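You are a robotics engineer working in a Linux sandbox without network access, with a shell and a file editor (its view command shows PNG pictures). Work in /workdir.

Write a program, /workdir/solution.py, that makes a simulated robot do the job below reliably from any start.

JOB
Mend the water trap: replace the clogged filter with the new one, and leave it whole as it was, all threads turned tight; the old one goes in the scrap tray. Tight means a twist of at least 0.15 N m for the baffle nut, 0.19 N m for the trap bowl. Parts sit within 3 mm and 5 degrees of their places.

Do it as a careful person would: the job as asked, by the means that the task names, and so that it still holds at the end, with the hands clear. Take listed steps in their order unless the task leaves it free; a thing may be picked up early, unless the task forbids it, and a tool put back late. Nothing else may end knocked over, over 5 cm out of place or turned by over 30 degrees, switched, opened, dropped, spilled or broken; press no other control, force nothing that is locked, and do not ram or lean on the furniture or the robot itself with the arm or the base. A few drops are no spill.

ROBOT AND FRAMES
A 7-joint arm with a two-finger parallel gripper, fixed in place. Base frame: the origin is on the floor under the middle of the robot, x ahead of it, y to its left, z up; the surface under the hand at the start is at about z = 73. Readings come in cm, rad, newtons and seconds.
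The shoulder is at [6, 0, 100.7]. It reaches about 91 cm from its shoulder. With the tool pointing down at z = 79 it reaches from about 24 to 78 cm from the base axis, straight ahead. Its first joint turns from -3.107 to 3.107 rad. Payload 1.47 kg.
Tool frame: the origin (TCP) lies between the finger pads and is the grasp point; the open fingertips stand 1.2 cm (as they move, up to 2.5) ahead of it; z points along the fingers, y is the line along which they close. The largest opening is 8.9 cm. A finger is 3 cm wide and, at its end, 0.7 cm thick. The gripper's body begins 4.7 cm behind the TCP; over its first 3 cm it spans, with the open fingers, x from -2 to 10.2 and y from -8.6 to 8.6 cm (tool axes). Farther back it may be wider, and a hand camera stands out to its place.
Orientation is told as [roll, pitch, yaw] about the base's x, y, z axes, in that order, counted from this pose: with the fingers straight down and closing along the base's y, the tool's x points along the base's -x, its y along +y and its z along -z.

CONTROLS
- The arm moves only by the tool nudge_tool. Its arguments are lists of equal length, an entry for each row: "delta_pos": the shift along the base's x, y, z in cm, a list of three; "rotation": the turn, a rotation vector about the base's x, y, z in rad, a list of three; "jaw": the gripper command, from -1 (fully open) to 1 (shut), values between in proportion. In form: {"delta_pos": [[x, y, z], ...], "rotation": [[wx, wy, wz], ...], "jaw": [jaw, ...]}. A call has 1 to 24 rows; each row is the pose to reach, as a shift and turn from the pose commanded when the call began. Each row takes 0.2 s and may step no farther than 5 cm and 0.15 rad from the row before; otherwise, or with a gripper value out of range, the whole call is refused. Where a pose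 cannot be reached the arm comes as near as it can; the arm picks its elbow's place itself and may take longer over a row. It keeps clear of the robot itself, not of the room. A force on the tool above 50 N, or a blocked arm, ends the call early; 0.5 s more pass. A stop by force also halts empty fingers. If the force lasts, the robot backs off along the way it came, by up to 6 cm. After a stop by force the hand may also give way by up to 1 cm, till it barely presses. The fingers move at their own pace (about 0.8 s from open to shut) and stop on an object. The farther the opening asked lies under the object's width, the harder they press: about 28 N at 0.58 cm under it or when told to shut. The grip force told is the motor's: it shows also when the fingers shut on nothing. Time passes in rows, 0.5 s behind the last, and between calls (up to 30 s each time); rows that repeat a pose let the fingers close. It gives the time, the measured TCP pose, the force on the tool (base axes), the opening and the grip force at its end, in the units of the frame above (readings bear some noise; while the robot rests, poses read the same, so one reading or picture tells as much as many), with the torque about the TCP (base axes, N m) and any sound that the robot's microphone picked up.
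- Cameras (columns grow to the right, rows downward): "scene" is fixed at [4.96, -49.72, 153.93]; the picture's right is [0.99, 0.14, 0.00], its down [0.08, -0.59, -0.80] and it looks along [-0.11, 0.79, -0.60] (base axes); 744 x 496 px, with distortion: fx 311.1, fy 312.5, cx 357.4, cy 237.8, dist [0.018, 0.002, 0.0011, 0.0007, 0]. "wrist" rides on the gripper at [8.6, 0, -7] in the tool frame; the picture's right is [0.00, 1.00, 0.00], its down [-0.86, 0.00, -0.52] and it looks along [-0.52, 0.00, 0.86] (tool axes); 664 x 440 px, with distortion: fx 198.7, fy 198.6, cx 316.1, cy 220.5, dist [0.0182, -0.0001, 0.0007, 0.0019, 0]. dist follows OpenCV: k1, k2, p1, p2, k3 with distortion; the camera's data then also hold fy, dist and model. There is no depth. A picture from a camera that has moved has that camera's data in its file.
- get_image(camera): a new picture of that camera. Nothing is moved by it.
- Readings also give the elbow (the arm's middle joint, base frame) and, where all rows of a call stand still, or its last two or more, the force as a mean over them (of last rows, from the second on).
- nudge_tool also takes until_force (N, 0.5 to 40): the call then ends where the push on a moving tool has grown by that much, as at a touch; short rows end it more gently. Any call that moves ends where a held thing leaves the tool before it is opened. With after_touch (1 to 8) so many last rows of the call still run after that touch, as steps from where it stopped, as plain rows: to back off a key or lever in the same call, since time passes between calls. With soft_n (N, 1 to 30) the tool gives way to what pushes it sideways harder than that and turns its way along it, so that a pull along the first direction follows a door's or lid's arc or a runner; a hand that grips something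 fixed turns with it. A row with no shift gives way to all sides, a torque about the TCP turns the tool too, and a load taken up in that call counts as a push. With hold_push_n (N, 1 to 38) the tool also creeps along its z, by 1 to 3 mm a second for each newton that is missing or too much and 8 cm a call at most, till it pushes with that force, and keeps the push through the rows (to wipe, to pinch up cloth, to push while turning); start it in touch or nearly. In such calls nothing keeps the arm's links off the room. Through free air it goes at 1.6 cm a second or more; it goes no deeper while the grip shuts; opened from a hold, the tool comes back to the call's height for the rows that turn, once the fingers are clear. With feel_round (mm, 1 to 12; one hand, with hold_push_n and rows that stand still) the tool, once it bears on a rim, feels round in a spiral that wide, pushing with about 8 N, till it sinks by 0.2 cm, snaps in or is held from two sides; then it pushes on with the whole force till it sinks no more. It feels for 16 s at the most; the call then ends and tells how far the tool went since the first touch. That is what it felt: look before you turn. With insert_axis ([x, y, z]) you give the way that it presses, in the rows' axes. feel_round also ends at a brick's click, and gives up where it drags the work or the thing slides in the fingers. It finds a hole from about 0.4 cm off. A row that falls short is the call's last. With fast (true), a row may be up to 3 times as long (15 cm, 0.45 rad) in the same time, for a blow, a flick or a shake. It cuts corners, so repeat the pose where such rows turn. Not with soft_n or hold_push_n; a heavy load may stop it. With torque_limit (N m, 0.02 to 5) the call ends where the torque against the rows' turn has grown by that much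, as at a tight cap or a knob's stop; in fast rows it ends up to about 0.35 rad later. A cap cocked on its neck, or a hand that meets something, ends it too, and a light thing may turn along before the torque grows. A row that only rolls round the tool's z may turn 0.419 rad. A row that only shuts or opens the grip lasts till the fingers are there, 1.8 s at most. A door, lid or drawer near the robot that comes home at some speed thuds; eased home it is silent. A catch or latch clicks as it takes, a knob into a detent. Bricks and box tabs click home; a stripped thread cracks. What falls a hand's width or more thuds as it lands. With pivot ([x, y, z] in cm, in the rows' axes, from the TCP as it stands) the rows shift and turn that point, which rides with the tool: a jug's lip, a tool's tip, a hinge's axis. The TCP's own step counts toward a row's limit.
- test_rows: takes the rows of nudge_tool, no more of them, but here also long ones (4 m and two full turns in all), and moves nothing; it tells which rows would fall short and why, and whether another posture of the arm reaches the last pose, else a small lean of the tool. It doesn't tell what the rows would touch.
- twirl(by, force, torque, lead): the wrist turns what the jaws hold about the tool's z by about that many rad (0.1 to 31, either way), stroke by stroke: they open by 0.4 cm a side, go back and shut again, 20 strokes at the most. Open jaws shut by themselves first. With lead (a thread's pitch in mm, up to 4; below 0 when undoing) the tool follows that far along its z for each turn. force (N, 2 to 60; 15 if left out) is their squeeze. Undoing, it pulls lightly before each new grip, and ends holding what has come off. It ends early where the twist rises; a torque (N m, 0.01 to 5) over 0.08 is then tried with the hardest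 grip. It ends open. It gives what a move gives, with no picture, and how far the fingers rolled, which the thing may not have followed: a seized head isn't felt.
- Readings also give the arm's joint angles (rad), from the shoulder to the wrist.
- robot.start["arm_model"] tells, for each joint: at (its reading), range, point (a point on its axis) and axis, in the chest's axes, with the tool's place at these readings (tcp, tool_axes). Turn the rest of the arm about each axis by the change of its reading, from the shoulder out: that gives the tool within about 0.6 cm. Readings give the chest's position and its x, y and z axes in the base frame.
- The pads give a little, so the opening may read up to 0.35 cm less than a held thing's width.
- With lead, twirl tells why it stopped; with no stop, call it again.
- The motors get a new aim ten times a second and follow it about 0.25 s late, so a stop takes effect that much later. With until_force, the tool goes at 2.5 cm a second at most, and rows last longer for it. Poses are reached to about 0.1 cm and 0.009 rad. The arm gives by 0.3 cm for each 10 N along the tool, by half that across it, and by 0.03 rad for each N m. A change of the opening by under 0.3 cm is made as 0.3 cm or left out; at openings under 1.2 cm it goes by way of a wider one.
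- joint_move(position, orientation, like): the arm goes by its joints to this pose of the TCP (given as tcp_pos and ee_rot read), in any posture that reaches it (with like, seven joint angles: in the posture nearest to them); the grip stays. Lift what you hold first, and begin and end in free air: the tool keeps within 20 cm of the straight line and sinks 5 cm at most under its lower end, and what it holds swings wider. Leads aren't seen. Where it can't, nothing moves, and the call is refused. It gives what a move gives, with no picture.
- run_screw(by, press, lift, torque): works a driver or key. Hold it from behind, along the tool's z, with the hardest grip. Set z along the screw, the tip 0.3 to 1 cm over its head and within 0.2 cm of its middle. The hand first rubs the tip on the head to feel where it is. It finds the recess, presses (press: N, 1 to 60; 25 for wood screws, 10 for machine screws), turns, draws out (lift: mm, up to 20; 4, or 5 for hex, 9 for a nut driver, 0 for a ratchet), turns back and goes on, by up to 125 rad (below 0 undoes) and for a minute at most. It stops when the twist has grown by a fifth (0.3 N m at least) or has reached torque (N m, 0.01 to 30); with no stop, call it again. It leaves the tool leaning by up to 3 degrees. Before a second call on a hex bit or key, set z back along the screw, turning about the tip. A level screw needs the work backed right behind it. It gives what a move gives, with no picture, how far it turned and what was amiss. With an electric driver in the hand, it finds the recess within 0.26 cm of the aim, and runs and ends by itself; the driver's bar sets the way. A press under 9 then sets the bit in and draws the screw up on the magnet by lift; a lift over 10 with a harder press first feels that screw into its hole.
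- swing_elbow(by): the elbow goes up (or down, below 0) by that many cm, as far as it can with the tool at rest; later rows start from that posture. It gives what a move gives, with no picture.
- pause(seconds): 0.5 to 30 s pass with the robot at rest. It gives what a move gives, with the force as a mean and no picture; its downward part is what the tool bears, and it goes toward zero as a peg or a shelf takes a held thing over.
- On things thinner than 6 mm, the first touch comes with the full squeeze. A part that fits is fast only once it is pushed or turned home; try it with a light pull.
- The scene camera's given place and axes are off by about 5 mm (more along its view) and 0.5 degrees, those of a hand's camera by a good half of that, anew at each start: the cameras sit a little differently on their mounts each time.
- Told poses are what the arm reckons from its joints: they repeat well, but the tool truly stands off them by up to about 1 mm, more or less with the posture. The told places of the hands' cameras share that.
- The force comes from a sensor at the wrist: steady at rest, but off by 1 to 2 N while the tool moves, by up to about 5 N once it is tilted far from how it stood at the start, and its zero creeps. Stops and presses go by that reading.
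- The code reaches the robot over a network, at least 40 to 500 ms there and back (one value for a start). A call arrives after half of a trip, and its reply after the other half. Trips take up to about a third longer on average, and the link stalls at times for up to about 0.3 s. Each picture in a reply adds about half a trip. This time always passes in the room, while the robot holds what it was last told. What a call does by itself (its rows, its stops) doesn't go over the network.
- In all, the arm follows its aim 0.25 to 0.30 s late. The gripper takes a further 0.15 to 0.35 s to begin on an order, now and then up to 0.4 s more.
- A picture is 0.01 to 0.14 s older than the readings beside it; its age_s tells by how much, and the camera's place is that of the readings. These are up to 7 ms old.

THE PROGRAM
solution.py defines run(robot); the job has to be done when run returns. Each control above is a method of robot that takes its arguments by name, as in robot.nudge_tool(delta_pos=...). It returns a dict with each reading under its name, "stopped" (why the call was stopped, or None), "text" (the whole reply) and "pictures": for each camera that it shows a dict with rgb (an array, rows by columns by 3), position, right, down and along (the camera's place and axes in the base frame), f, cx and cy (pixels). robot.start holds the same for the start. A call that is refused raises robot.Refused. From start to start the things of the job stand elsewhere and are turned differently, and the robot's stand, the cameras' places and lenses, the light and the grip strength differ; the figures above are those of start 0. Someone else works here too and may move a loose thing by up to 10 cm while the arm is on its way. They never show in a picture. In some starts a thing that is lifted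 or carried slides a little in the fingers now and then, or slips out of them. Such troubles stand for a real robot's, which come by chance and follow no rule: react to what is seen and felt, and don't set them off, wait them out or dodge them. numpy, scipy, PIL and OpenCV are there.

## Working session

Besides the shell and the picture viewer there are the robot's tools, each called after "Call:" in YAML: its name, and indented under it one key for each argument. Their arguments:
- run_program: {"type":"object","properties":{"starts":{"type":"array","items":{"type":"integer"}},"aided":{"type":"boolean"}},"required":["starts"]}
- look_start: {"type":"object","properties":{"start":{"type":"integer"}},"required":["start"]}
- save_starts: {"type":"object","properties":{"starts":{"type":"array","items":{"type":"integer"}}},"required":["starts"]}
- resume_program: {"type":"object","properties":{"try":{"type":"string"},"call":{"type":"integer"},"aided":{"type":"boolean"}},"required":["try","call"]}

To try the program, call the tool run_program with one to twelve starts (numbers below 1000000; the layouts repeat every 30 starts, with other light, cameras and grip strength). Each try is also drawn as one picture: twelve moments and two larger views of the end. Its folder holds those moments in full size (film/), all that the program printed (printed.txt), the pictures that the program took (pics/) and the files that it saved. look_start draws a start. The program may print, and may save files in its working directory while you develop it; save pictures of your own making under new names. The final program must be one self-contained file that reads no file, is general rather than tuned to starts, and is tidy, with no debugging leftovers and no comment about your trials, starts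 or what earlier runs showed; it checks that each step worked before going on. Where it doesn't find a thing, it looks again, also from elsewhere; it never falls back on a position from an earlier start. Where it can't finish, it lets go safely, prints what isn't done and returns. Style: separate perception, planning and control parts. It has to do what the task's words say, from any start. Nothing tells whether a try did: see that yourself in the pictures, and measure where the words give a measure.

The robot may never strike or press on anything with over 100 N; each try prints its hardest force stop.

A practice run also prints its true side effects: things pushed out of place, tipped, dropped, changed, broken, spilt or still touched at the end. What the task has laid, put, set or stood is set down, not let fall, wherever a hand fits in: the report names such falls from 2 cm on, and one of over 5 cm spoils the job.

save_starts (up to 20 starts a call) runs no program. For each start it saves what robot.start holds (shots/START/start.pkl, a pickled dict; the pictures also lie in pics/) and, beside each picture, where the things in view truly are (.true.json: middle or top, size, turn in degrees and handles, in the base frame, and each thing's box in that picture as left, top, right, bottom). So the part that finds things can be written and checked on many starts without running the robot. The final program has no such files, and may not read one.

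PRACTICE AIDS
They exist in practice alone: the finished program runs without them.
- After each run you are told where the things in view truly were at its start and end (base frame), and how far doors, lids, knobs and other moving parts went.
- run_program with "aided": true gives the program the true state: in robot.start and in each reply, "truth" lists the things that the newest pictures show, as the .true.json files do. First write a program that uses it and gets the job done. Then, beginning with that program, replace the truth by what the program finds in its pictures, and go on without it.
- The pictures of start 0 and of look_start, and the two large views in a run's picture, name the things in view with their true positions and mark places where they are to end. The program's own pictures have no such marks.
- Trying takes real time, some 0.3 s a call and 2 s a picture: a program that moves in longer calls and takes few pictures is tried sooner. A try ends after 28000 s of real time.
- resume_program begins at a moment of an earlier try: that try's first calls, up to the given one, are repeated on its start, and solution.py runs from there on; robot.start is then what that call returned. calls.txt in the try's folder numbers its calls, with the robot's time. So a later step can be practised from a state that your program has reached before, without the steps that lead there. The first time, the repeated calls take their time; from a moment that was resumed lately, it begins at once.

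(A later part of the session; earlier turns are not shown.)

```bash
cd /workdir && grep -n -E '>|##|=' runs/033_start89/log.txt | cut -c1-160 | sed -n 60,200p
```

```text
269: 404.7    = scrapped True
271: 404.7 > refit.newfilter call 228
272: 404.7 >> get.newfilter call 228
273: 404.7 >>> make_room.newfilter call 228
274: 404.7 >>> pick_up.newfilter call 229
276: 406.7 >>>> approach call 231
279: 411.0 >>>>> sight.newfilter call 233
280: 411.0    = sight True [80.24 -0.36 74.7 ] [0. 0. 1.] 1.27 err [0.14 0.04 0.  ]
282: 412.6 >>>>> sight.newfilter call 235
283: 412.6    = sight True [80.28 -0.37 74.7 ] [0. 0. 1.] 0.92 err [0.18 0.03 0.  ]
284: 412.6    = approach Hand(xyz=array([80.08, -0.22, 76.87]), yaw=np.float64(-0.6333638588729198), tilt=np.float64(0.2))
289: 418.9 >>> put_aside call 240
294: 426.1 >>>> put_down call 245
299: 434.6 >>>>> sight.newfilter call 249
300: 434.6    = sight True [ 46.68 -19.9   74.7 ] [0. 0. 1.] 1.25 err [ 0.08 -0.    0.  ]
301: 434.6 >>> make_room.newfilter call 250
302: 434.6 >>> pick_up.newfilter call 251
304: 436.7 >>>> approach call 253
306: 438.7 >>>>> sight.newfilter call 254
307: 438.7    = sight True [ 46.68 -19.88  74.7 ] [0. 0. 1.] 1.31 err [0.08 0.02 0.  ]
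309: 440.1 >>>>> sight.newfilter call 256
310: 440.1    = sight True [ 46.67 -19.9   74.7 ] [0. 0. 1.] 0.98 err [ 0.07 -0.    0.  ]
311: 440.1    = approach Hand(xyz=array([ 46.67, -19.9 ,  76.9 ]), yaw=np.float64(-2.0255273518930985), tilt=np.float64(0.0))
315: 445.3 >> lower_onto_trap.newfilter call 260
325: 460.6 >> sight_on_trap.newfilter call 268
326: 460.6    = sight_on_trap Pose(centre=array([69.15, -4.93, 80.99]), axis=array([0., 0., 1.]), score=0.9845099176912006, spin=0.0)
328: 460.6 > refit.bafflenut call 269
329: 460.6 >> get.bafflenut call 269
330: 460.6 >>> make_room.bafflenut call 269
331: 460.6 >>> pick_up.bafflenut call 270
333: 462.8 >>>> approach call 272
335: 466.1 >>>>> sight.bafflenut call 273
336: 466.1    = sight True [47.12  9.45 73.75] [0. 0. 1.] 1.31 err [0.12 0.05 0.05]
338: 467.6 >>>>> sight.bafflenut call 275
339: 467.6    = sight True [47.09  9.45 73.75] [0. 0. 1.] 1.26 err [0.09 0.05 0.05]
340: 467.6    = approach Hand(xyz=array([47.09,  9.45, 75.95]), yaw=np.float64(-1.344814975359999), tilt=np.float64(0.0))
343: 471.0 >> lower_onto_trap.bafflenut call 278
352: 481.6 >> start_thread.bafflenut call 285
356: 489.3 >> screw_tight.bafflenut call 288
422: 625.3 >>> tighten.bafflenut call 353
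475: 688.0    = tighten False
481: 695.0 >>> tighten.bafflenut call 410
506: 723.9    = tighten False
512: 729.7 >>> tighten.bafflenut call 439
537: 758.5    = tighten False
543: 764.3 >>> tighten.bafflenut call 468
564: 788.4    = tighten False
570: 794.2 >>> tighten.bafflenut call 493
595: 823.1    = tighten False
601: 829.0 >>> tighten.bafflenut call 522
634: 867.6    = tighten False
640: 873.4 >>> tighten.bafflenut call 559
673: 911.9    = tighten False
679: 917.5 >>> tighten.bafflenut call 596
704: 946.4    = tighten False
705: 946.4 ## trouble: the baffle nut does not get tight
706: 946.4 > recover.bafflenut call 620
710: 951.8 >> sight_on_trap.bafflenut call 623
712: 954.0    = sight_on_trap Pose(centre=array([69.15, -4.93, 83.31]), axis=array([0., 0., 1.]), score=1.1784932004604514, spin=0.0)
713: 954.0 > refit.bafflenut call 625
714: 954.0 >> get.bafflenut call 625
715: 954.0 >>> take_off.bafflenut call 625
716: 954.0 >>>> sight_on_trap.bafflenut call 625
717: 954.0    = sight_on_trap Pose(centre=array([69.15, -4.93, 83.34]), axis=array([0., 0., 1.]), score=1.1807451795751298, spin=0.0)
718: 954.0 >>>> grip_on_trap.bafflenut call 626
729: 969.2 >>>> unscrew.bafflenut call 636
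852:1189.7 ## trouble: the baffle nut does not come off its thread
853:1189.7 > recover.bafflenut call 758
857:1195.4 >> sight_on_trap.bafflenut call 761
859:1198.0    = sight_on_trap Pose(centre=array([69.15, -4.93, 83.63]), axis=array([0., 0., 1.]), score=1.1761472183726385, spin=0.0)
860:1198.0 > refit.bafflenut call 763
861:1198.0 >> get.bafflenut call 763
862:1198.0 >>> take_off.bafflenut call 763
863:1198.0 >>>> sight_on_trap.bafflenut call 763
864:1198.0    = sight_on_trap Pose(centre=array([69.15, -4.93, 83.63]), axis=array([0., 0., 1.]), score=1.200977164844024, spin=0.0)
865:1198.0 >>>> grip_on_trap.bafflenut call 764
873:1210.0 >>>> unscrew.bafflenut call 771
915:1282.7 >>>> lift_off call 812
918:1283.9 >> lower_onto_trap.bafflenut call 813
925:1291.2 >> start_thread.bafflenut call 819
929:1298.9 >> screw_tight.bafflenut call 822
995:1435.9 >>> tighten.bafflenut call 887
1020:1464.8    = tighten True
1023:1467.6 >> sight_on_trap.bafflenut call 913
1025:1468.7    = sight_on_trap Pose(centre=array([69.15, -4.93, 83.4 ]), axis=array([0., 0., 1.]), score=1.173043748261662, spin=0.0)
1027:1468.7 > refit.trapbowl call 915
1028:1468.7 >> get.trapbowl call 915
1029:1468.7 >>> make_room.trapbowl call 915
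1030:1468.7 >>> pick_up.trapbowl call 916
1032:1471.3 >>>> approach call 918
1034:1474.0 >>>>> sight.trapbowl call 919
1035:1474.0    = sight True [ 61.05 -17.12  77.8 ] [0. 0. 1.] 0.8 err [0.15 0.08 0.  ]
1037:1475.6 >>>>> sight.trapbowl call 921
1038:1475.6    = sight True [ 61.03 -17.15  77.8 ] [0. 0. 1.] 0.9 err [0.13 0.05 0.  ]
1039:1475.6    = approach Hand(xyz=array([ 61.03, -17.15,  78.6 ]), yaw=np.float64(-1.871870764920098), tilt=np.float64(0.0))
1045:1485.2 >> lower_onto_trap.trapbowl call 927
1053:1499.3 ## slide trap bowl [-0.11 -0.05 -0.21] tilt 0 tcp [69.02, -4.91, 84.44]
1054:1499.3 >> start_thread.trapbowl call 934
1058:1507.0 >> screw_tight.trapbowl call 937
1094:1585.8 >>> tighten.trapbowl call 972
1123:1619.5    = tighten True
1126:1622.3 >> sight_on_trap.trapbowl call 1002
1128:1625.6    = sight_on_trap Pose(centre=array([69.15, -4.93, 82.88]), axis=array([0., 0., 1.]), score=0.8019435877186091, spin=0.0)
1130:1625.6 > refit.bowlguard call 1004
1131:1625.6 >> get.bowlguard call 1004
1132:1625.6 >>> make_room.bowlguard call 1004
1133:1625.6 >>> pick_up.bowlguard call 1005
1135:1628.2 >>>> approach call 1007
1137:1631.2 >>>>> sight.bowlguard call 1008
1138:1631.2    = sight True [61.57  7.42 76.6 ] [0. 0. 1.] 1.16 err [0.17 0.12 0.  ]
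1140:1632.7 >>>>> sight.bowlguard call 1010
1141:1632.7    = sight True [61.58  7.38 76.6 ] [0. 0. 1.] 1.21 err [0.18 0.08 0.  ]
1142:1632.7    = approach Hand(xyz=array([61.58,  7.38, 79.  ]), yaw=np.float64(-1.4384064897438242), tilt=np.float64(0.0))
1145:1637.7 >> lower_onto_trap.bowlguard call 1013
1156:1657.9 >> snap_home call 1023
1163:1669.8 >> sight_on_trap.bowlguard call 1029
1164:1669.8    = sight_on_trap Pose(centre=array([69.15, -4.93, 81.05]), axis=array([0., 0., 1.]), score=0.8771290954697326, spin=np.float64(-0.5128913859012761
1166:1669.8 > scrap.cloggedfilter call 1030
1167:1669.8 >> scrapped.cloggedfilter call 1030
1169:1672.9 >>> find_tray call 1032
1170:1672.9    = Board(xy=array([51., -5.]), yaw=np.float64(1.6), score=np.float64(0.6817572308127361)) {'name': 'scrap tray', 'centre': [51.2, -5.0, 74.1], 'si
1171:1672.9 >>> sight.cloggedfilter call 1032
1172:1672.9    = sight True [51.14 -4.96 75.1 ] [0. 0. 1.] 1.09 err [0.14 0.04 0.  ]
1173:1672.9    = scrapped True
1175:1672.9 > stand_clear call 1033
```

```bash
cd /workdir && sed -n 400,545p runs/033_start89/log.txt | cut -c1-200
```

```text
 580.4      332 nudge 2  [69.09, -4.99, 85.66] [0.002, -0.677] F [-0.36, -0.34, 0.3] M -0.03 o 2.56 q7 -2.436  
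 584.8      333 nudge 19 {'torque_limit': 0.16} [69.03, -4.96, 85.6] [-0.002, -3.037] F [-2.7, -0.4, 1.3] M -0.02 o 2.53 q7 -0.258  
 586.4      334 nudge 2  [69.12, -4.97, 85.63] [-0.002, -3.037] F [-0.69, -0.09, 0.24] M -0.03 o 3.92 q7 -0.257  
 588.5      335 nudge 6  [69.14, -4.93, 85.62] [0.003, -0.676] F [-0.2, -0.4, -0.3] M -0.03 o 3.92 q7 -2.438  
 589.5      336 nudge 2  [69.16, -4.99, 85.65] [-0.001, -0.675] F [0.2, -0.1, 0.0] M -0.03 o 3.92 q7 -2.433  
 591.1      337 nudge 2  [69.13, -5.03, 85.66] [-0.001, -0.675] F [-0.68, -0.62, 0.27] M -0.03 o 2.53 q7 -2.433  
 595.5      338 nudge 19 {'torque_limit': 0.16} [68.96, -4.97, 85.61] [-0.005, -3.033] F [-5.3, -0.9, 1.8] M -0.01 o 2.53 q7 -0.26  
 597.4      339 nudge 2  [68.95, -4.98, 85.61] [-0.006, -3.035] F [0.11, -0.35, 0.09] M -0.02 o 4.03 q7 -0.26  
 599.2      340 nudge 6  [69.16, -4.89, 85.59] [-0.002, -0.677] F [0.1, 0.0, 0.0] M -0.03 o 4.03 q7 -2.428  
 600.4      341 nudge 2  [69.14, -5.0, 85.7] [-0.002, -0.679] F [0.2, -0.3, 0.0] M -0.02 o 4.03 q7 -2.433  
 601.8      342 nudge 2  [69.13, -5.05, 85.7] [-0.002, -0.681] F [0.1, -0.3, 0.18] M -0.02 o 2.53 q7 -2.433  
 606.3      343 nudge 19 {'torque_limit': 0.16} [68.94, -4.96, 85.66] [-0.002, -3.037] F [-5.0, -0.4, 2.3] M 0.0 o 2.53 q7 -0.239  
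 608.1      344 nudge 2  [68.94, -4.96, 85.66] [-0.002, -3.039] F [0.15, -0.14, 0.18] M -0.03 o 4.03 q7 -0.237  
 610.0      345 nudge 6  [69.15, -4.96, 85.62] [-0.002, -0.669] F [0.3, -0.1, 0.0] M -0.03 o 4.03 q7 -2.429  
 611.0      346 nudge 2  [69.14, -5.0, 85.62] [-0.002, -0.683] F [0.1, 0.1, 0.1] M -0.02 o 4.03 q7 -2.417  
 612.6      347 nudge 2  [69.13, -5.03, 85.62] [0.005, -0.682] F [-0.27, -0.11, 0.1] M -0.03 o 2.53 q7 -2.417  
 617.0      348 nudge 19 {'torque_limit': 0.16} [69.0, -4.96, 85.57] [0.0, -3.04] F [-4.1, -0.7, 1.7] M 0.0 o 2.53 q7 -0.229  
 619.1      349 nudge 2  [68.99, -4.96, 85.57] [0.0, -3.042] F [0.15, -0.33, 0.22] M -0.02 o 4.03 q7 -0.227  
 620.9      350 nudge 6  [69.19, -4.92, 85.61] [0.004, -0.672] F [0.1, 0.2, 0.4] M -0.02 o 4.03 q7 -2.416  
 622.0      351 nudge 2  [69.09, -4.99, 85.5] [0.003, -0.677] F [0.1, -0.2, 0.1] M -0.02 o 4.03 q7 -2.412  
 623.6      352 nudge 2  [69.08, -4.98, 85.51] [-0.002, -0.678] F [0.0, -0.09, 0.19] M -0.01 o 2.53 q7 -2.405  
 625.3      353 nudge 19 {'torque_limit': 0.16} [69.08, -5.01, 85.5] [-0.004, -1.225] F [0.5, -0.3, 0.3] M -0.04 o 2.43 q7 -1.899 in row 6: the torque grew by the amount asked; the c 
 625.3 >>> tighten.bafflenut call 353
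 627.0      354 nudge 5  [69.08, -5.01, 85.5] [-0.004, -1.253] F [0.04, -0.78, 0.69] M 0.3 o 2.43 q7 -1.873  
 628.0      355 pause 0 {'seconds': 0.5} [69.08, -5.01, 85.5] [-0.003, -1.255] F [-0.02, -0.48, 0.7] M 0.19 o 2.43 q7 -1.871  
 629.1      356 pause 0 {'seconds': 0.5} [69.08, -5.01, 85.5] [-0.003, -1.257] F [-0.08, -0.32, 0.65] M 0.27 o 2.43 q7 -1.869  
 630.1      357 pause 0 {'seconds': 0.5} [69.08, -5.01, 85.5] [-0.003, -1.257] F [0.01, -0.31, 0.65] M 0.22 o 2.43 q7 -1.869  
 631.8      358 nudge 5  [69.08, -5.01, 85.49] [-0.004, -1.29] F [0.11, -0.42, 0.64] M 0.26 o 2.43 q7 -1.838  
 632.9      359 pause 0 {'seconds': 0.5} [69.08, -5.01, 85.49] [-0.003, -1.293] F [0.14, -0.23, 0.66] M 0.22 o 2.43 q7 -1.836  
 633.9      360 pause 0 {'seconds': 0.5} [69.08, -5.01, 85.49] [-0.003, -1.293] F [0.14, -0.17, 0.64] M 0.25 o 2.43 q7 -1.834  
 635.0      361 pause 0 {'seconds': 0.5} [69.08, -5.01, 85.49] [-0.003, -1.295] F [0.15, -0.16, 0.64] M 0.2 o 2.43 q7 -1.834  
 636.6      362 nudge 5  [69.08, -5.0, 85.49] [-0.003, -1.332] F [0.22, -0.24, 0.34] M 0.34 o 2.48 q7 -1.799  
 637.7      363 pause 0 {'seconds': 0.5} [69.08, -5.0, 85.49] [-0.004, -1.335] F [0.31, -0.02, 0.48] M 0.26 o 2.48 q7 -1.796  
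 638.8      364 pause 0 {'seconds': 0.5} [69.08, -5.0, 85.49] [-0.004, -1.337] F [0.3, 0.02, 0.48] M 0.21 o 2.48 q7 -1.796  
 639.9      365 pause 0 {'seconds': 0.5} [69.07, -5.0, 85.49] [-0.004, -1.337] F [0.21, 0.06, 0.47] M 0.19 o 2.48 q7 -1.794  
 641.5      366 nudge 5  [69.07, -5.0, 85.48] [-0.004, -1.371] F [-0.01, -0.27, 0.34] M 0.26 o 2.48 q7 -1.763  
 642.6      367 pause 0 {'seconds': 0.5} [69.07, -5.0, 85.48] [-0.004, -1.374] F [0.03, -0.19, 0.45] M 0.15 o 2.48 q7 -1.761  
 643.6      368 pause 0 {'seconds': 0.5} [69.07, -5.0, 85.48] [-0.004, -1.375] F [-0.05, -0.14, 0.46] M 0.18 o 2.48 q7 -1.759  
 644.7      369 pause 0 {'seconds': 0.5} [69.07, -5.0, 85.48] [-0.004, -1.375] F [-0.11, -0.1, 0.46] M 0.11 o 2.48 q7 -1.759  
 646.4      370 nudge 5  [69.07, -4.96, 85.48] [-0.003, -1.412] F [-0.26, 0.12, 0.5] M 0.26 o 2.53 q7 -1.726  
 647.4      371 pause 0 {'seconds': 0.5} [69.07, -4.96, 85.48] [-0.002, -1.415] F [-0.23, 0.7, 0.67] M 0.26 o 2.53 q7 -1.723  
 648.5      372 pause 0 {'seconds': 0.5} [69.07, -4.96, 85.48] [-0.002, -1.415] F [-0.32, 0.97, 0.68] M 0.2 o 2.53 q7 -1.723  
 649.5      373 pause 0 {'seconds': 0.5} [69.07, -4.96, 85.48] [-0.002, -1.417] F [-0.32, 1.11, 0.68] M 0.19 o 2.53 q7 -1.721  
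 651.2      374 nudge 5  [69.06, -4.94, 85.48] [-0.002, -1.452] F [-0.06, 0.54, 0.43] M 0.21 o 2.53 q7 -1.689  
 652.2      375 pause 0 {'seconds': 0.5} [69.06, -4.94, 85.48] [-0.002, -1.454] F [0.04, 0.56, 0.61] M 0.22 o 2.53 q7 -1.688  
 653.3      376 pause 0 {'seconds': 0.5} [69.06, -4.94, 85.48] [-0.002, -1.456] F [0.05, 0.56, 0.57] M 0.14 o 2.53 q7 -1.686  
 654.3      377 pause 0 {'seconds': 0.5} [69.06, -4.94, 85.48] [-0.002, -1.456] F [0.01, 0.57, 0.59] M 0.09 o 2.53 q7 -1.686  
 656.0      378 nudge 5  [69.06, -4.9, 85.49] [0.0, -1.49] F [0.04, 0.78, 0.41] M 0.3 o 2.56 q7 -1.653  
 657.0      379 pause 0 {'seconds': 0.5} [69.06, -4.9, 85.48] [0.0, -1.494] F [0.12, 1.18, 0.6] M 0.17 o 2.56 q7 -1.651  
 658.1      380 pause 0 {'seconds': 0.5} [69.06, -4.9, 85.48] [0.0, -1.494] F [0.12, 1.32, 0.6] M 0.13 o 2.56 q7 -1.649  
 659.2      381 pause 0 {'seconds': 0.5} [69.06, -4.9, 85.48] [0.0, -1.496] F [0.03, 1.39, 0.6] M 0.14 o 2.56 q7 -1.649  
 660.8      382 nudge 5  [69.06, -4.86, 85.48] [0.002, -1.529] F [0.03, 2.42, 0.64] M 0.33 o 2.56 q7 -1.618  
 661.8      383 pause 0 {'seconds': 0.5} [69.06, -4.86, 85.48] [0.002, -1.532] F [0.0, 2.6, 0.83] M 0.22 o 2.56 q7 -1.616  
 662.9      384 pause 0 {'seconds': 0.5} [69.06, -4.86, 85.48] [0.002, -1.534] F [0.02, 2.7, 0.82] M 0.17 o 2.56 q7 -1.614  
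 664.0      385 pause 0 {'seconds': 0.5} [69.06, -4.86, 85.48] [0.002, -1.534] F [0.05, 2.7, 0.84] M 0.14 o 2.56 q7 -1.614  
 665.6      386 nudge 5  [69.05, -4.82, 85.46] [-0.002, -1.576] F [0.17, 2.82, 0.34] M 0.29 o 2.56 q7 -1.573  
 666.7      387 pause 0 {'seconds': 0.5} [69.05, -4.82, 85.46] [-0.002, -1.578] F [0.2, 2.95, 0.48] M 0.19 o 2.59 q7 -1.571  
 667.7      388 pause 0 {'seconds': 0.5} [69.04, -4.82, 85.46] [0.0, -1.58] F [0.24, 3.0, 0.49] M 0.12 o 2.59 q7 -1.569  
 668.8      389 pause 0 {'seconds': 0.5} [69.05, -4.82, 85.46] [0.0, -1.581] F [0.27, 3.04, 0.5] M 0.11 o 2.59 q7 -1.569  
 670.4      390 nudge 5  [69.05, -4.82, 85.46] [0.004, -1.62] F [-0.01, 3.71, 0.64] M 0.16 o 2.59 q7 -1.536  
 671.5      391 pause 0 {'seconds': 0.5} [69.05, -4.82, 85.46] [0.003, -1.621] F [0.1, 3.79, 0.73] M 0.12 o 2.59 q7 -1.534  
 672.5      392 pause 0 {'seconds': 0.5} [69.05, -4.82, 85.46] [0.003, -1.621] F [0.09, 3.85, 0.79] M 0.08 o 2.59 q7 -1.534  
 673.6      393 pause 0 {'seconds': 0.5} [69.05, -4.82, 85.46] [0.003, -1.621] F [0.08, 3.88, 0.76] M 0.08 o 2.59 q7 -1.534  
 675.2      394 nudge 5  [69.05, -4.83, 85.46] [0.002, -1.658] F [0.0, 3.04, 0.38] M 0.11 o 2.59 q7 -1.499  
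 676.3      395 pause 0 {'seconds': 0.5} [69.06, -4.83, 85.46] [0.003, -1.66] F [0.04, 3.1, 0.59] M 0.08 o 2.59 q7 -1.497  
 677.3      396 pause 0 {'seconds': 0.5} [69.06, -4.83, 85.46] [0.003, -1.662] F [0.01, 3.16, 0.6] M 0.06 o 2.59 q7 -1.497  
 678.4      397 pause 0 {'seconds': 0.5} [69.06, -4.83, 85.46] [0.003, -1.662] F [0.09, 3.17, 0.58] M 0.03 o 2.59 q7 -1.496  
 680.0      398 nudge 5  [69.07, -4.81, 85.47] [0.0, -1.7] F [-0.44, 3.26, 0.33] M 0.13 o 2.59 q7 -1.459  
 681.1      399 pause 0 {'seconds': 0.5} [69.07, -4.81, 85.47] [0.0, -1.702] F [-0.48, 3.55, 0.51] M 0.08 o 2.59 q7 -1.457  
 682.1      400 pause 0 {'seconds': 0.5} [69.07, -4.81, 85.46] [0.0, -1.704] F [-0.49, 3.63, 0.51] M 0.04 o 2.59 q7 -1.456  
 683.2      401 pause 0 {'seconds': 0.5} [69.07, -4.81, 85.46] [0.0, -1.704] F [-0.47, 3.67, 0.51] M 0.03 o 2.59 q7 -1.456  
 684.8      402 nudge 5  [69.08, -4.82, 85.47] [-0.002, -1.738] F [-0.4, 3.58, 0.35] M 0.05 o 2.59 q7 -1.422  
 685.9      403 pause 0 {'seconds': 0.5} [69.08, -4.82, 85.47] [-0.002, -1.74] F [-0.35, 3.76, 0.52] M 0.02 o 2.59 q7 -1.421  
 687.0      404 pause 0 {'seconds': 0.5} [69.07, -4.82, 85.47] [-0.002, -1.742] F [-0.34, 3.81, 0.57] M -0.01 o 2.59 q7 -1.419  
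 688.0      405 pause 0 {'seconds': 0.5} [69.07, -4.82, 85.47] [-0.002, -1.742] F [-0.35, 3.87, 0.58] M 0.02 o 2.59 q7 -1.419  
 688.0    = tighten False
 690.3      406 nudge 2  [69.07, -4.82, 85.47] [-0.002, -1.744] F [0.31, 0.35, 0.22] M -0.03 o 4.0 q7 -1.417  
 691.5      407 nudge 3  [69.09, -5.0, 85.49] [-0.005, -0.674] F [0.2, 0.0, 0.3] M -0.03 o 4.0 q7 -2.405  
 692.5      408 nudge 2  [69.06, -4.92, 85.62] [-0.005, -0.679] F [0.0, -0.1, 0.3] M -0.03 o 4.0 q7 -2.4  
 694.2      409 nudge 2  [69.11, -5.01, 85.59] [0.002, -0.679] F [-1.37, -0.85, 0.57] M -0.01 o 2.53 q7 -2.402  
 695.0      410 nudge 19 {'torque_limit': 0.16} [69.08, -4.99, 85.58] [0.002, -0.683] F [-2.2, -0.5, 0.5] M -0.15 o 2.53 q7 -2.398 in row 2: the torque grew by the amount asked; the c 
 695.0 >>> tighten.bafflenut call 410
 696.6      411 nudge 5  [69.09, -4.99, 85.58] [0.002, -0.707] F [-0.06, -0.97, 0.19] M 0.2 o 2.56 q7 -2.375  
 697.7      412 pause 0 {'seconds': 0.5} [69.08, -4.99, 85.58] [0.002, -0.71] F [0.09, -0.64, 0.4] M 0.22 o 2.56 q7 -2.374  
 698.7      413 pause 0 {'seconds': 0.5} [69.08, -4.99, 85.58] [0.003, -0.712] F [0.07, -0.51, 0.4] M 0.17 o 2.56 q7 -2.372  
 699.8      414 pause 0 {'seconds': 0.5} [69.08, -4.99, 85.57] [0.001, -0.714] F [-0.02, -0.34, 0.45] M 0.22 o 2.56 q7 -2.37  
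 701.4      415 nudge 5  [69.08, -4.99, 85.57] [0.003, -0.751] F [0.1, -0.23, 0.36] M 0.32 o 2.56 q7 -2.337  
 702.5      416 pause 0 {'seconds': 0.5} [69.08, -4.99, 85.57] [0.004, -0.752] F [-0.1, -0.04, 0.46] M 0.07 o 2.56 q7 -2.335  
 703.6      417 pause 0 {'seconds': 0.5} [69.08, -4.99, 85.57] [0.003, -0.754] F [-0.07, 0.02, 0.45] M 0.12 o 2.56 q7 -2.334  
 704.6      418 pause 0 {'seconds': 0.5} [69.08, -4.99, 85.57] [0.003, -0.754] F [-0.1, 0.11, 0.44] M 0.16 o 2.56 q7 -2.334  
 706.2      419 nudge 5  [69.08, -4.99, 85.57] [0.004, -0.792] F [0.33, -0.54, 0.37] M 0.16 o 2.56 q7 -2.299  
 707.3      420 pause 0 {'seconds': 0.5} [69.08, -4.99, 85.57] [0.004, -0.796] F [0.27, -0.4, 0.55] M 0.08 o 2.56 q7 -2.297  
 708.4      421 pause 0 {'seconds': 0.5} [69.08, -4.99, 85.57] [0.004, -0.796] F [0.26, -0.34, 0.57] M 0.05 o 2.56 q7 -2.295  
 709.4      422 pause 0 {'seconds': 0.5} [69.08, -4.99, 85.57] [0.004, -0.797] F [0.26, -0.34, 0.58] M 0.15 o 2.56 q7 -2.295  
 711.0      423 nudge 5  [69.07, -4.99, 85.56] [0.003, -0.836] F [0.03, -0.43, 0.28] M 0.24 o 2.59 q7 -2.258  
 712.1      424 pause 0 {'seconds': 0.5} [69.07, -4.99, 85.56] [0.003, -0.838] F [-0.09, -0.23, 0.43] M 0.18 o 2.59 q7 -2.257  
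 713.2      425 pause 0 {'seconds': 0.5} [69.07, -4.99, 85.56] [0.003, -0.84] F [-0.1, -0.17, 0.44] M 0.06 o 2.59 q7 -2.255  
 714.2      426 pause 0 {'seconds': 0.5} [69.07, -4.99, 85.56] [0.003, -0.84] F [-0.18, -0.16, 0.46] M -0.03 o 2.59 q7 -2.255  
 715.9      427 nudge 5  [69.07, -4.99, 85.56] [0.003, -0.869] F [0.14, -0.17, 0.22] M 0.13 o 2.59 q7 -2.229  
 716.9      428 pause 0 {'seconds': 0.5} [69.07, -4.99, 85.56] [0.004, -0.873] F [0.08, -0.09, 0.46] M 0.0 o 2.59 q7 -2.225  
 718.0      429 pause 0 {'seconds': 0.5} [69.07, -4.99, 85.56] [0.004, -0.873] F [0.13, -0.05, 0.43] M -0.04 o 2.59 q7 -2.224  
 719.0      430 pause 0 {'seconds': 0.5} [69.07, -4.99, 85.56] [0.004, -0.874] F [0.14, -0.03, 0.44] M 0.13 o 2.59 q7 -2.224  
 720.7      431 nudge 5  [69.07, -4.99, 85.56] [0.003, -0.915] F [0.13, -0.1, 0.15] M 0.11 o 2.59 q7 -2.187  
 721.7      432 pause 0 {'seconds': 0.5} [69.07, -4.99, 85.55] [0.003, -0.916] F [-0.06, -0.02, 0.3] M -0.03 o 2.59 q7 -2.185  
 722.8      433 pause 0 {'seconds': 0.5} [69.07, -4.99, 85.55] [0.004, -0.918] F [-0.01, 0.04, 0.27] M -0.09 o 2.59 q7 -2.183  
 723.9      434 pause 0 {'seconds': 0.5} [69.07, -4.99, 85.55] [0.004, -0.918] F [0.02, 0.06, 0.26] M 0.05 o 2.59 q7 -2.183  
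 723.9    = tighten False
 725.3      435 nudge 2  [69.07, -4.99, 85.55] [0.004, -0.918] F [0.08, -0.03, -0.12] M -0.02 o 4.0 q7 -2.183  
 726.2      436 nudge 1  [69.16, -5.02, 85.63] [0.003, -0.676] F [-0.1, 0.2, 0.2] M -0.03 o 4.0 q7 -2.407  
 727.2      437 nudge 2  [69.07, -4.84, 85.48] [0.003, -0.677] F [0.1, 0.0, -0.1] M -0.03 o 4.0 q7 -2.403  
 728.8      438 nudge 2  [69.03, -4.92, 85.5] [0.003, -0.676] F [-1.16, -0.76, 0.73] M 0.04 o 2.53 q7 -2.405  
 729.7      439 nudge 19 {'torque_limit': 0.16} [69.03, -4.93, 85.5] [0.0, -0.681] F [-0.4, -0.8, 0.1] M -0.13 o 2.53 q7 -2.398 in row 2: the torque grew by the amount asked; the c 
 729.7 >>> tighten.bafflenut call 439
 731.3      440 nudge 5  [69.03, -4.92, 85.5] [0.0, -0.712] F [-0.23, -0.74, 0.4] M 0.29 o 2.56 q7 -2.37  
 732.4      441 pause 0 {'seconds': 0.5} [69.03, -4.92, 85.5] [0.0, -0.713] F [-0.25, -0.23, 0.56] M 0.26 o 2.56 q7 -2.368  
 733.4      442 pause 0 {'seconds': 0.5} [69.03, -4.92, 85.5] [0.0, -0.716] F [-0.17, 0.0, 0.57] M 0.07 o 2.56 q7 -2.367  
 734.5      443 pause 0 {'seconds': 0.5} [69.03, -4.92, 85.5] [0.0, -0.716] F [-0.12, 0.06, 0.54] M 0.17 o 2.56 q7 -2.367  
 736.1      444 nudge 5  [69.02, -4.92, 85.49] [0.002, -0.752] F [0.0, -0.24, 0.46] M 0.19 o 2.56 q7 -2.334  
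 737.2      445 pause 0 {'seconds': 0.5} [69.02, -4.92, 85.49] [0.002, -0.754] F [-0.1, -0.08, 0.58] M 0.08 o 2.56 q7 -2.332  
 738.2      446 pause 0 {'seconds': 0.5} [69.02, -4.92, 85.49] [0.002, -0.756] F [-0.07, -0.03, 0.65] M 0.21 o 2.56 q7 -2.33  
 739.3      447 pause 0 {'seconds': 0.5} [69.02, -4.92, 85.49] [0.0, -0.757] F [-0.07, 0.0, 0.63] M 0.18 o 2.56 q7 -2.33  
 740.9      448 nudge 5  [69.02, -4.92, 85.49] [0.002, -0.791] F [-0.2, -0.41, 0.35] M 0.18 o 2.56 q7 -2.299  
 742.0      449 pause 0 {'seconds': 0.5} [69.02, -4.92, 85.49] [0.001, -0.794] F [-0.19, -0.27, 0.57] M 0.15 o 2.56 q7 -2.295  
 743.0      450 pause 0 {'seconds': 0.5} [69.02, -4.92, 85.49] [0.002, -0.796] F [-0.18, -0.18, 0.63] M 0.17 o 2.56 q7 -2.293  
 744.1      451 pause 0 {'seconds': 0.5} [69.02, -4.92, 85.49] [0.002, -0.796] F [-0.26, -0.15, 0.61] M 0.06 o 2.56 q7 -2.293  
 745.7      452 nudge 5  [69.02, -4.91, 85.49] [0.002, -0.834] F [-0.25, -0.08, 0.33] M 0.29 o 2.59 q7 -2.258  
 746.8      453 pause 0 {'seconds': 0.5} [69.02, -4.91, 85.49] [0.002, -0.838] F [-0.34, 0.17, 0.6] M 0.17 o 2.59 q7 -2.255  
 747.9      454 pause 0 {'seconds': 0.5} [69.02, -4.91, 85.49] [0.002, -0.838] F [-0.3, 0.25, 0.63] M 0.16 o 2.59 q7 -2.255  
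 748.9      455 pause 0 {'seconds': 0.5} [69.02, -4.91, 85.49] [0.002, -0.839] F [-0.3, 0.33, 0.62] M 0.14 o 2.59 q7 -2.255  
 750.5      456 nudge 5  [69.01, -4.9, 85.49] [0.002, -0.873] F [-0.13, -0.02, 0.22] M 0.14 o 2.59 q7 -2.224  
 751.6      457 pause 0 {'seconds': 0.5} [69.01, -4.9, 85.49] [0.002, -0.875] F [-0.1, 0.0, 0.4] M 0.19 o 2.59 q7 -2.222  
 752.7      458 pause 0 {'seconds': 0.5} [69.01, -4.9, 85.49] [0.002, -0.876] F [-0.13, 0.0, 0.45] M -0.05 o 2.59 q7 -2.22  
 753.7      459 pause 0 {'seconds': 0.5} [69.01, -4.9, 85.49] [0.002, -0.878] F [-0.1, 0.02, 0.5] M -0.06 o 2.59 q7 -2.22  
 755.4      460 nudge 5  [69.0, -4.88, 85.49] [0.003, -0.911] F [0.04, 0.17, 0.46] M 0.23 o 2.59 q7 -2.189  
 756.4      461 pause 0 {'seconds': 0.5} [69.0, -4.88, 85.48] [0.003, -0.913] F [-0.06, 0.34, 0.69] M 0.02 o 2.59 q7 -2.187  
 757.5      462 pause 0 {'seconds': 0.5} [69.0, -4.88, 85.48] [0.003, -0.915] F [-0.08, 0.42, 0.71] M -0.04 o 2.59 q7 -2.185  
 758.5      463 pause 0 {'seconds': 0.5} [69.0, -4.88, 85.48] [0.003, -0.915] F [-0.09, 0.46, 0.73] M -0.06 o 2.59 q7 -2.185  
 758.5    = tighten False
 760.0      464 nudge 2  [69.0, -4.89, 85.49] [0.003, -0.923] F [0.1, 0.17, 0.21] M -0.02 o 4.0 q7 -2.176  
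 760.8      465 nudge 1  [69.01, -4.92, 85.51] [0.002, -0.674] F [0.5, 0.1, 0.1] M -0.03 o 4.0 q7 -2.409  
 761.9      466 nudge 2  [69.2, -4.95, 85.52] [0.002, -0.676] F [0.2, -0.1, 0.1] M -0.03 o 4.0 q7 -2.407  
 763.5      467 nudge 2  [69.17, -5.03, 85.52] [-0.006, -0.674] F [-0.42, -1.0, 0.55] M 0.05 o 2.53 q7 -2.402  
 764.3      468 nudge 19 {'torque_limit': 0.16} [69.12, -5.0, 85.52] [-0.002, -0.677] F [-1.3, -1.5, 0.4] M 0.03 o 2.53 q7 -2.402 in row 2: the torque grew by the amount asked; the c 
 764.3 >>> tighten.bafflenut call 468
 766.0      469 nudge 5  [69.12, -5.0, 85.51] [0.0, -0.705] F [-2.09, -0.99, 0.64] M 0.29 o 2.53 q7 -2.375  
 767.0      470 pause 0 {'seconds': 0.5} [69.12, -5.0, 85.51] [0.0, -0.707] F [-3.28, -0.77, 0.87] M 0.33 o 2.53 q7 -2.374  
```

```bash
cd /workdir && sed -n 729,790p runs/033_start89/log.txt | cut -c1-160; echo ...; sed -n 985,1022p runs/033_start89/log.txt | cut -c1-200
```

```text
 969.2 >>>> unscrew.bafflenut call 636
 972.2      637 nudge 12  [68.99, -4.93, 85.56] [0.004, -0.672] F [0.54, 0.58, -5.56] M 0.11 o 2.48 q7 -2.386  
 973.5      638 nudge 3  [68.99, -4.93, 85.56] [0.004, -0.67] F [-4.67, 0.85, 0.19] M 0.16 o 2.48 q7 -2.386  
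 975.7      639 nudge 2  [68.99, -4.93, 85.56] [0.003, -0.669] F [-0.28, 0.28, -0.46] M -0.03 o 3.97 q7 -2.389  
 977.5      640 nudge 6  [69.1, -4.93, 85.53] [-0.003, -3.044] F [0.0, -0.2, 0.3] M -0.03 o 3.97 q7 -0.19  
 978.6      641 nudge 2  [69.1, -4.91, 85.62] [0.007, -3.032] F [0.4, 0.0, 0.2] M -0.04 o 3.97 q7 -0.202  
 980.2      642 nudge 2  [69.1, -4.95, 85.61] [0.005, -3.03] F [0.31, -0.34, 0.29] M 0.02 o 2.48 q7 -0.204  
 983.2      643 nudge 12  [69.09, -4.99, 85.65] [0.003, -0.674] F [0.79, -1.87, -5.75] M 0.02 o 2.48 q7 -2.384  
 984.5      644 nudge 3  [69.08, -4.99, 85.65] [0.002, -0.672] F [-1.53, -2.52, 0.38] M 0.11 o 2.48 q7 -2.384  
 986.1      645 nudge 2  [69.09, -4.88, 85.63] [0.007, -0.672] F [-0.21, -0.68, -0.66] M -0.03 o 3.97 q7 -2.389  
 987.9      646 nudge 6  [69.14, -4.89, 85.63] [0.002, -3.04] F [0.2, 0.1, 0.0] M -0.04 o 3.97 q7 -0.19  
 989.0      647 nudge 2  [69.14, -4.91, 85.64] [0.002, -3.035] F [0.4, 0.0, 0.2] M -0.04 o 3.97 q7 -0.194  
 990.6      648 nudge 2  [69.14, -4.92, 85.63] [0.002, -3.032] F [0.17, -0.12, 0.35] M 0.0 o 2.48 q7 -0.197  
 993.6      649 nudge 12  [69.08, -4.99, 85.67] [0.0, -0.674] F [2.31, -1.3, -7.06] M 0.07 o 2.48 q7 -2.382  
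 994.9      650 nudge 3  [69.08, -4.99, 85.67] [0.0, -0.672] F [-1.26, -0.89, 0.2] M 0.12 o 2.48 q7 -2.382  
 996.3      651 nudge 2  [69.13, -4.95, 85.72] [0.006, -0.678] F [-0.07, 0.08, -0.29] M -0.04 o 3.97 q7 -2.382  
 998.1      652 nudge 6  [69.1, -4.94, 85.66] [0.002, -3.033] F [0.6, -0.2, 0.3] M -0.04 o 3.97 q7 -0.195  
 999.1      653 nudge 2  [69.11, -4.94, 85.66] [0.002, -3.028] F [0.6, -0.1, 0.2] M -0.04 o 3.97 q7 -0.199  
1000.8      654 nudge 2  [69.23, -4.93, 85.67] [0.002, -3.035] F [0.65, 0.04, 0.51] M -0.04 o 2.48 q7 -0.194  
1003.8      655 nudge 12  [69.1, -5.03, 85.71] [0.004, -0.677] F [-0.46, -2.14, -5.61] M 0.08 o 2.48 q7 -2.379  
1005.0      656 nudge 3  [69.1, -5.02, 85.71] [0.002, -0.675] F [-2.11, -2.66, 0.35] M -0.01 o 2.48 q7 -2.381  
1007.9      657 nudge 2  [69.1, -5.02, 85.71] [0.002, -0.673] F [-0.66, -0.41, -0.59] M -0.03 o 3.97 q7 -2.382  
1009.8      658 nudge 6  [69.21, -4.97, 85.78] [0.0, -3.044] F [0.1, 0.1, 0.0] M -0.03 o 3.97 q7 -0.187  
1010.8      659 nudge 2  [69.15, -4.93, 85.64] [-0.002, -3.032] F [0.1, 0.3, 0.2] M -0.03 o 3.97 q7 -0.192  
1012.2      660 nudge 2  [69.15, -4.92, 85.65] [-0.002, -3.03] F [0.2, 0.26, 0.38] M 0.16 o 2.48 q7 -0.194  
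1015.3      661 nudge 12  [69.03, -4.96, 85.68] [-0.003, -0.67] F [2.13, -1.47, -6.65] M 0.09 o 2.48 q7 -2.381  
1016.5      662 nudge 3  [69.04, -4.96, 85.68] [-0.003, -0.67] F [-3.77, -2.18, 0.1] M 0.1 o 2.48 q7 -2.381  
1018.8      663 nudge 2  [69.03, -4.95, 85.67] [-0.005, -0.667] F [-0.25, -0.13, -0.27] M -0.04 o 3.97 q7 -2.382  
1020.6      664 nudge 6  [69.14, -5.01, 85.7] [0.0, -3.046] F [0.1, -0.1, 0.2] M -0.04 o 4.0 q7 -0.183  
1021.6      665 nudge 2  [69.13, -4.83, 85.73] [0.0, -3.03] F [0.1, 0.1, 0.2] M -0.03 o 3.97 q7 -0.194  
1023.3      666 nudge 2  [69.13, -4.94, 85.72] [0.0, -3.026] F [0.46, -1.08, 0.29] M 0.17 o 2.48 q7 -0.195  
1026.3      667 nudge 12  [68.99, -4.92, 85.72] [0.003, -0.667] F [-0.87, -2.1, -6.42] M 0.08 o 2.48 q7 -2.388  
1027.5      668 nudge 3  [68.99, -4.92, 85.72] [0.002, -0.663] F [-3.48, -2.5, 0.24] M 0.08 o 2.48 q7 -2.389  
1029.0      669 nudge 2  [69.11, -4.8, 85.76] [0.002, -0.672] F [-0.71, -0.43, -0.46] M -0.03 o 3.97 q7 -2.379  
1030.8      670 nudge 6  [69.1, -4.85, 85.77] [-0.002, -3.039] F [0.0, 0.6, 0.1] M -0.03 o 3.97 q7 -0.185  
1031.8      671 nudge 2  [69.22, -4.91, 85.76] [-0.002, -3.033] F [0.5, 0.1, 0.1] M -0.03 o 3.97 q7 -0.19  
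1033.4      672 nudge 2  [69.13, -4.94, 85.77] [-0.002, -3.021] F [0.19, -0.38, 0.14] M -0.05 o 2.48 q7 -0.201  
1036.5      673 nudge 12  [69.09, -4.98, 85.79] [0.009, -0.67] F [-0.88, -1.84, -6.88] M 0.05 o 2.48 q7 -2.386  
1037.7      674 nudge 3  [69.09, -4.98, 85.79] [0.009, -0.668] F [-4.56, -2.19, 0.0] M 0.05 o 2.48 q7 -2.386  
1039.5      675 nudge 2  [69.09, -4.98, 85.8] [0.007, -0.667] F [-0.23, -0.2, -0.39] M -0.03 o 3.97 q7 -2.388  
1041.4      676 nudge 6  [69.16, -4.95, 85.83] [0.004, -3.043] F [0.0, 0.1, 0.5] M -0.03 o 3.97 q7 -0.185  
1042.4      677 nudge 2  [69.17, -4.91, 85.8] [0.004, -3.03] F [0.4, 0.4, 0.4] M -0.03 o 3.97 q7 -0.19  
1044.0      678 nudge 2  [69.2, -4.94, 85.82] [-0.005, -3.028] F [0.63, -0.18, 0.49] M -0.04 o 2.48 q7 -0.192  
1047.1      679 nudge 12  [69.08, -4.98, 85.81] [-0.002, -0.674] F [-0.66, -1.95, -6.17] M 0.03 o 2.48 q7 -2.379  
1048.3      680 nudge 3  [69.07, -4.97, 85.81] [-0.004, -0.672] F [-4.46, -2.31, 0.42] M 0.05 o 2.48 q7 -2.379  
1051.0      681 nudge 2  [69.07, -4.97, 85.81] [-0.003, -0.669] F [-0.51, -0.28, -0.36] M -0.04 o 3.97 q7 -2.382  
1052.8      682 nudge 6  [69.19, -4.88, 85.78] [-0.002, -3.042] F [0.7, 0.2, -0.1] M -0.02 o 3.97 q7 -0.185  
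1053.8      683 nudge 2  [69.09, -4.93, 85.83] [-0.002, -3.028] F [0.3, 0.1, 0.1] M -0.04 o 3.97 q7 -0.192  
1055.5      684 nudge 2  [69.07, -4.94, 85.94] [-0.002, -3.026] F [0.26, 0.35, 0.24] M 0.08 o 2.48 q7 -0.194  
1058.5      685 nudge 12  [69.03, -4.98, 85.92] [0.01, -0.672] F [-1.44, 0.16, -6.81] M 0.04 o 2.48 q7 -2.388  
1059.7      686 nudge 3  [69.03, -4.98, 85.92] [0.009, -0.67] F [-5.95, 0.16, 0.35] M 0.04 o 2.48 q7 -2.388  
1062.0      687 nudge 2  [69.04, -4.98, 85.95] [0.009, -0.668] F [-0.71, 0.17, -0.8] M -0.04 o 4.0 q7 -2.389  
1063.8      688 nudge 6  [69.12, -4.95, 85.94] [0.0, -3.044] F [0.3, 0.0, -0.6] M -0.04 o 4.0 q7 -0.18  
1064.9      689 nudge 2  [69.1, -4.97, 85.92] [-0.002, -3.032] F [0.4, 0.1, 0.4] M -0.04 o 4.0 q7 -0.192  
1066.5      690 nudge 2  [69.1, -4.95, 85.93] [-0.002, -3.03] F [0.3, 0.2, 0.38] M 0.0 o 2.48 q7 -0.192  
1069.5      691 nudge 12  [69.06, -4.99, 85.91] [0.007, -0.672] F [-2.0, -1.04, -4.53] M 0.11 o 2.48 q7 -2.382  
1070.8      692 nudge 3  [69.06, -4.98, 85.91] [0.005, -0.67] F [-4.66, -1.73, 0.29] M 0.02 o 2.48 q7 -2.384  
1073.0      693 nudge 2  [69.06, -4.99, 85.91] [0.005, -0.669] F [-0.24, 0.08, -0.17] M -0.03 o 3.97 q7 -2.384  
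1074.9      694 nudge 6  [69.18, -4.85, 85.93] [0.0, -3.046] F [0.3, 0.2, 0.3] M -0.03 o 3.97 q7 -0.18  
1075.9      695 nudge 2  [69.16, -5.02, 85.88] [0.0, -3.03] F [0.4, 0.5, 0.1] M -0.04 o 3.97 q7 -0.195  
1077.3      696 nudge 2  [69.19, -4.95, 85.86] [-0.002, -3.026] F [0.01, 1.26, 0.43] M 0.04 o 2.48 q7 -0.199  
1080.3      697 nudge 12  [69.07, -4.98, 85.96] [-0.001, -0.672] F [2.3, 0.22, -6.57] M 0.07 o 2.48 q7 -2.381  
...
1419.2      878 nudge 2  [69.18, -4.86, 85.58] [0.0, -3.04] F [-0.07, 0.1, 0.28] M -0.05 o 4.03 q7 -0.183  
1421.0      879 nudge 6  [69.2, -4.81, 85.62] [-0.005, -0.674] F [0.6, 0.4, 0.2] M -0.05 o 4.03 q7 -2.368  
1422.0      880 nudge 2  [69.07, -4.95, 85.55] [0.002, -0.677] F [0.4, 0.0, 0.1] M -0.04 o 4.03 q7 -2.374  
1423.5      881 nudge 2  [69.07, -4.97, 85.57] [0.002, -0.677] F [0.23, 0.01, 0.15] M -0.05 o 2.4 q7 -2.374  
1427.9      882 nudge 19 {'torque_limit': 0.16} [69.06, -4.95, 85.52] [0.002, -3.038] F [-2.4, 0.2, 0.9] M -0.05 o 2.4 q7 -0.183  
1429.3      883 nudge 2  [69.11, -4.95, 85.53] [0.002, -3.038] F [-0.43, 0.33, 0.37] M -0.04 o 4.03 q7 -0.183  
1431.2      884 nudge 6  [69.12, -4.95, 85.53] [0.007, -0.676] F [0.6, 0.5, 0.0] M -0.05 o 4.03 q7 -2.379  
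1432.2      885 nudge 2  [69.11, -4.93, 85.57] [0.002, -0.677] F [0.6, 0.0, 0.2] M -0.05 o 4.03 q7 -2.37  
1434.0      886 nudge 2  [69.08, -4.98, 85.57] [0.002, -0.679] F [-0.58, -0.54, 0.33] M -0.06 o 2.4 q7 -2.37  
1435.9      887 nudge 19 {'torque_limit': 0.16} [69.07, -5.0, 85.56] [0.002, -1.34] F [-2.1, -0.4, 1.2] M -0.26 o 2.4 q7 -1.761 in row 7: the torque grew by the amount asked; the c 
1435.9 >>> tighten.bafflenut call 887
1437.6      888 nudge 5  [69.07, -5.0, 85.56] [0.002, -1.367] F [0.18, -0.36, 0.31] M 0.12 o 2.4 q7 -1.735  
1438.6      889 pause 0 {'seconds': 0.5} [69.07, -5.0, 85.56] [0.002, -1.368] F [0.22, 0.06, 0.34] M 0.1 o 2.4 q7 -1.733  
1439.7      890 pause 0 {'seconds': 0.5} [69.07, -5.0, 85.56] [0.002, -1.37] F [0.15, 0.19, 0.35] M 0.03 o 2.4 q7 -1.733  
1440.8      891 pause 0 {'seconds': 0.5} [69.07, -5.0, 85.56] [0.002, -1.37] F [0.15, 0.23, 0.33] M -0.05 o 2.4 q7 -1.733  
1442.4      892 nudge 5  [69.07, -5.0, 85.55] [0.002, -1.4] F [0.14, -0.09, 0.58] M 0.24 o 2.4 q7 -1.705  
1443.4      893 pause 0 {'seconds': 0.5} [69.07, -5.0, 85.55] [0.001, -1.403] F [0.2, -0.03, 0.65] M 0.11 o 2.4 q7 -1.702  
1444.5      894 pause 0 {'seconds': 0.5} [69.07, -5.0, 85.55] [0.001, -1.405] F [0.16, 0.04, 0.65] M 0.0 o 2.4 q7 -1.7  
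1445.6      895 pause 0 {'seconds': 0.5} [69.07, -5.0, 85.55] [0.003, -1.405] F [0.13, 0.13, 0.66] M 0.1 o 2.4 q7 -1.7  
1447.2      896 nudge 5  [69.07, -5.0, 85.55] [0.003, -1.443] F [0.34, -0.29, 0.5] M 0.24 o 2.4 q7 -1.665  
1448.2      897 pause 0 {'seconds': 0.5} [69.06, -5.0, 85.55] [0.003, -1.447] F [0.41, -0.1, 0.54] M 0.06 o 2.4 q7 -1.663  
1449.3      898 pause 0 {'seconds': 0.5} [69.06, -5.0, 85.54] [0.002, -1.447] F [0.42, -0.04, 0.58] M 0.08 o 2.4 q7 -1.662  
1450.4      899 pause 0 {'seconds': 0.5} [69.06, -5.0, 85.54] [0.002, -1.447] F [0.38, 0.02, 0.58] M 0.13 o 2.4 q7 -1.662  
1452.0      900 nudge 5  [69.06, -5.0, 85.54] [0.002, -1.483] F [0.23, -0.22, 0.62] M 0.23 o 2.4 q7 -1.628  
1453.0      901 pause 0 {'seconds': 0.5} [69.06, -5.0, 85.54] [0.002, -1.485] F [0.26, -0.07, 0.66] M 0.14 o 2.4 q7 -1.627  
1454.1      902 pause 0 {'seconds': 0.5} [69.06, -5.0, 85.54] [0.004, -1.487] F [0.27, 0.0, 0.59] M 0.09 o 2.4 q7 -1.625  
1455.2      903 pause 0 {'seconds': 0.5} [69.06, -5.0, 85.54] [0.002, -1.487] F [0.25, 0.03, 0.63] M 0.08 o 2.4 q7 -1.625  
1456.8      904 nudge 5  [69.06, -5.0, 85.54] [0.002, -1.522] F [0.3, 0.03, 0.62] M 0.26 o 2.43 q7 -1.592  
1457.8      905 pause 0 {'seconds': 0.5} [69.06, -5.0, 85.53] [0.004, -1.524] F [0.48, 0.12, 0.64] M 0.16 o 2.43 q7 -1.59  
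1458.9      906 pause 0 {'seconds': 0.5} [69.06, -5.0, 85.53] [0.002, -1.525] F [0.4, 0.11, 0.64] M 0.1 o 2.43 q7 -1.59  
1460.0      907 pause 0 {'seconds': 0.5} [69.06, -5.0, 85.53] [0.002, -1.525] F [0.34, 0.12, 0.63] M 0.16 o 2.43 q7 -1.588  
1461.6      908 nudge 5  [69.06, -5.0, 85.53] [0.001, -1.56] F [0.33, -0.13, 0.61] M 0.18 o 2.43 q7 -1.557  
1462.7      909 pause 0 {'seconds': 0.5} [69.06, -5.0, 85.53] [0.003, -1.562] F [0.35, 0.01, 0.62] M 0.27 o 2.43 q7 -1.555  
1463.7      910 pause 0 {'seconds': 0.5} [69.06, -4.99, 85.53] [0.002, -1.564] F [0.37, 0.03, 0.57] M 0.07 o 2.43 q7 -1.555  
1464.8      911 pause 0 {'seconds': 0.5} [69.06, -5.0, 85.52] [0.003, -1.564] F [0.33, 0.07, 0.61] M 0.24 o 2.43 q7 -1.553  
1464.8    = tighten True
1466.4      912 nudge 2  [69.06, -5.0, 85.52] [0.001, -1.572] F [0.49, 0.03, 0.12] M -0.04 o 4.03 q7 -1.546  
1467.6      913 nudge 3  [69.07, -5.0, 91.4] [0.003, -1.572] F [0.2, 0.0, 0.0] M -0.05 o 4.03 q7 -1.559  
```

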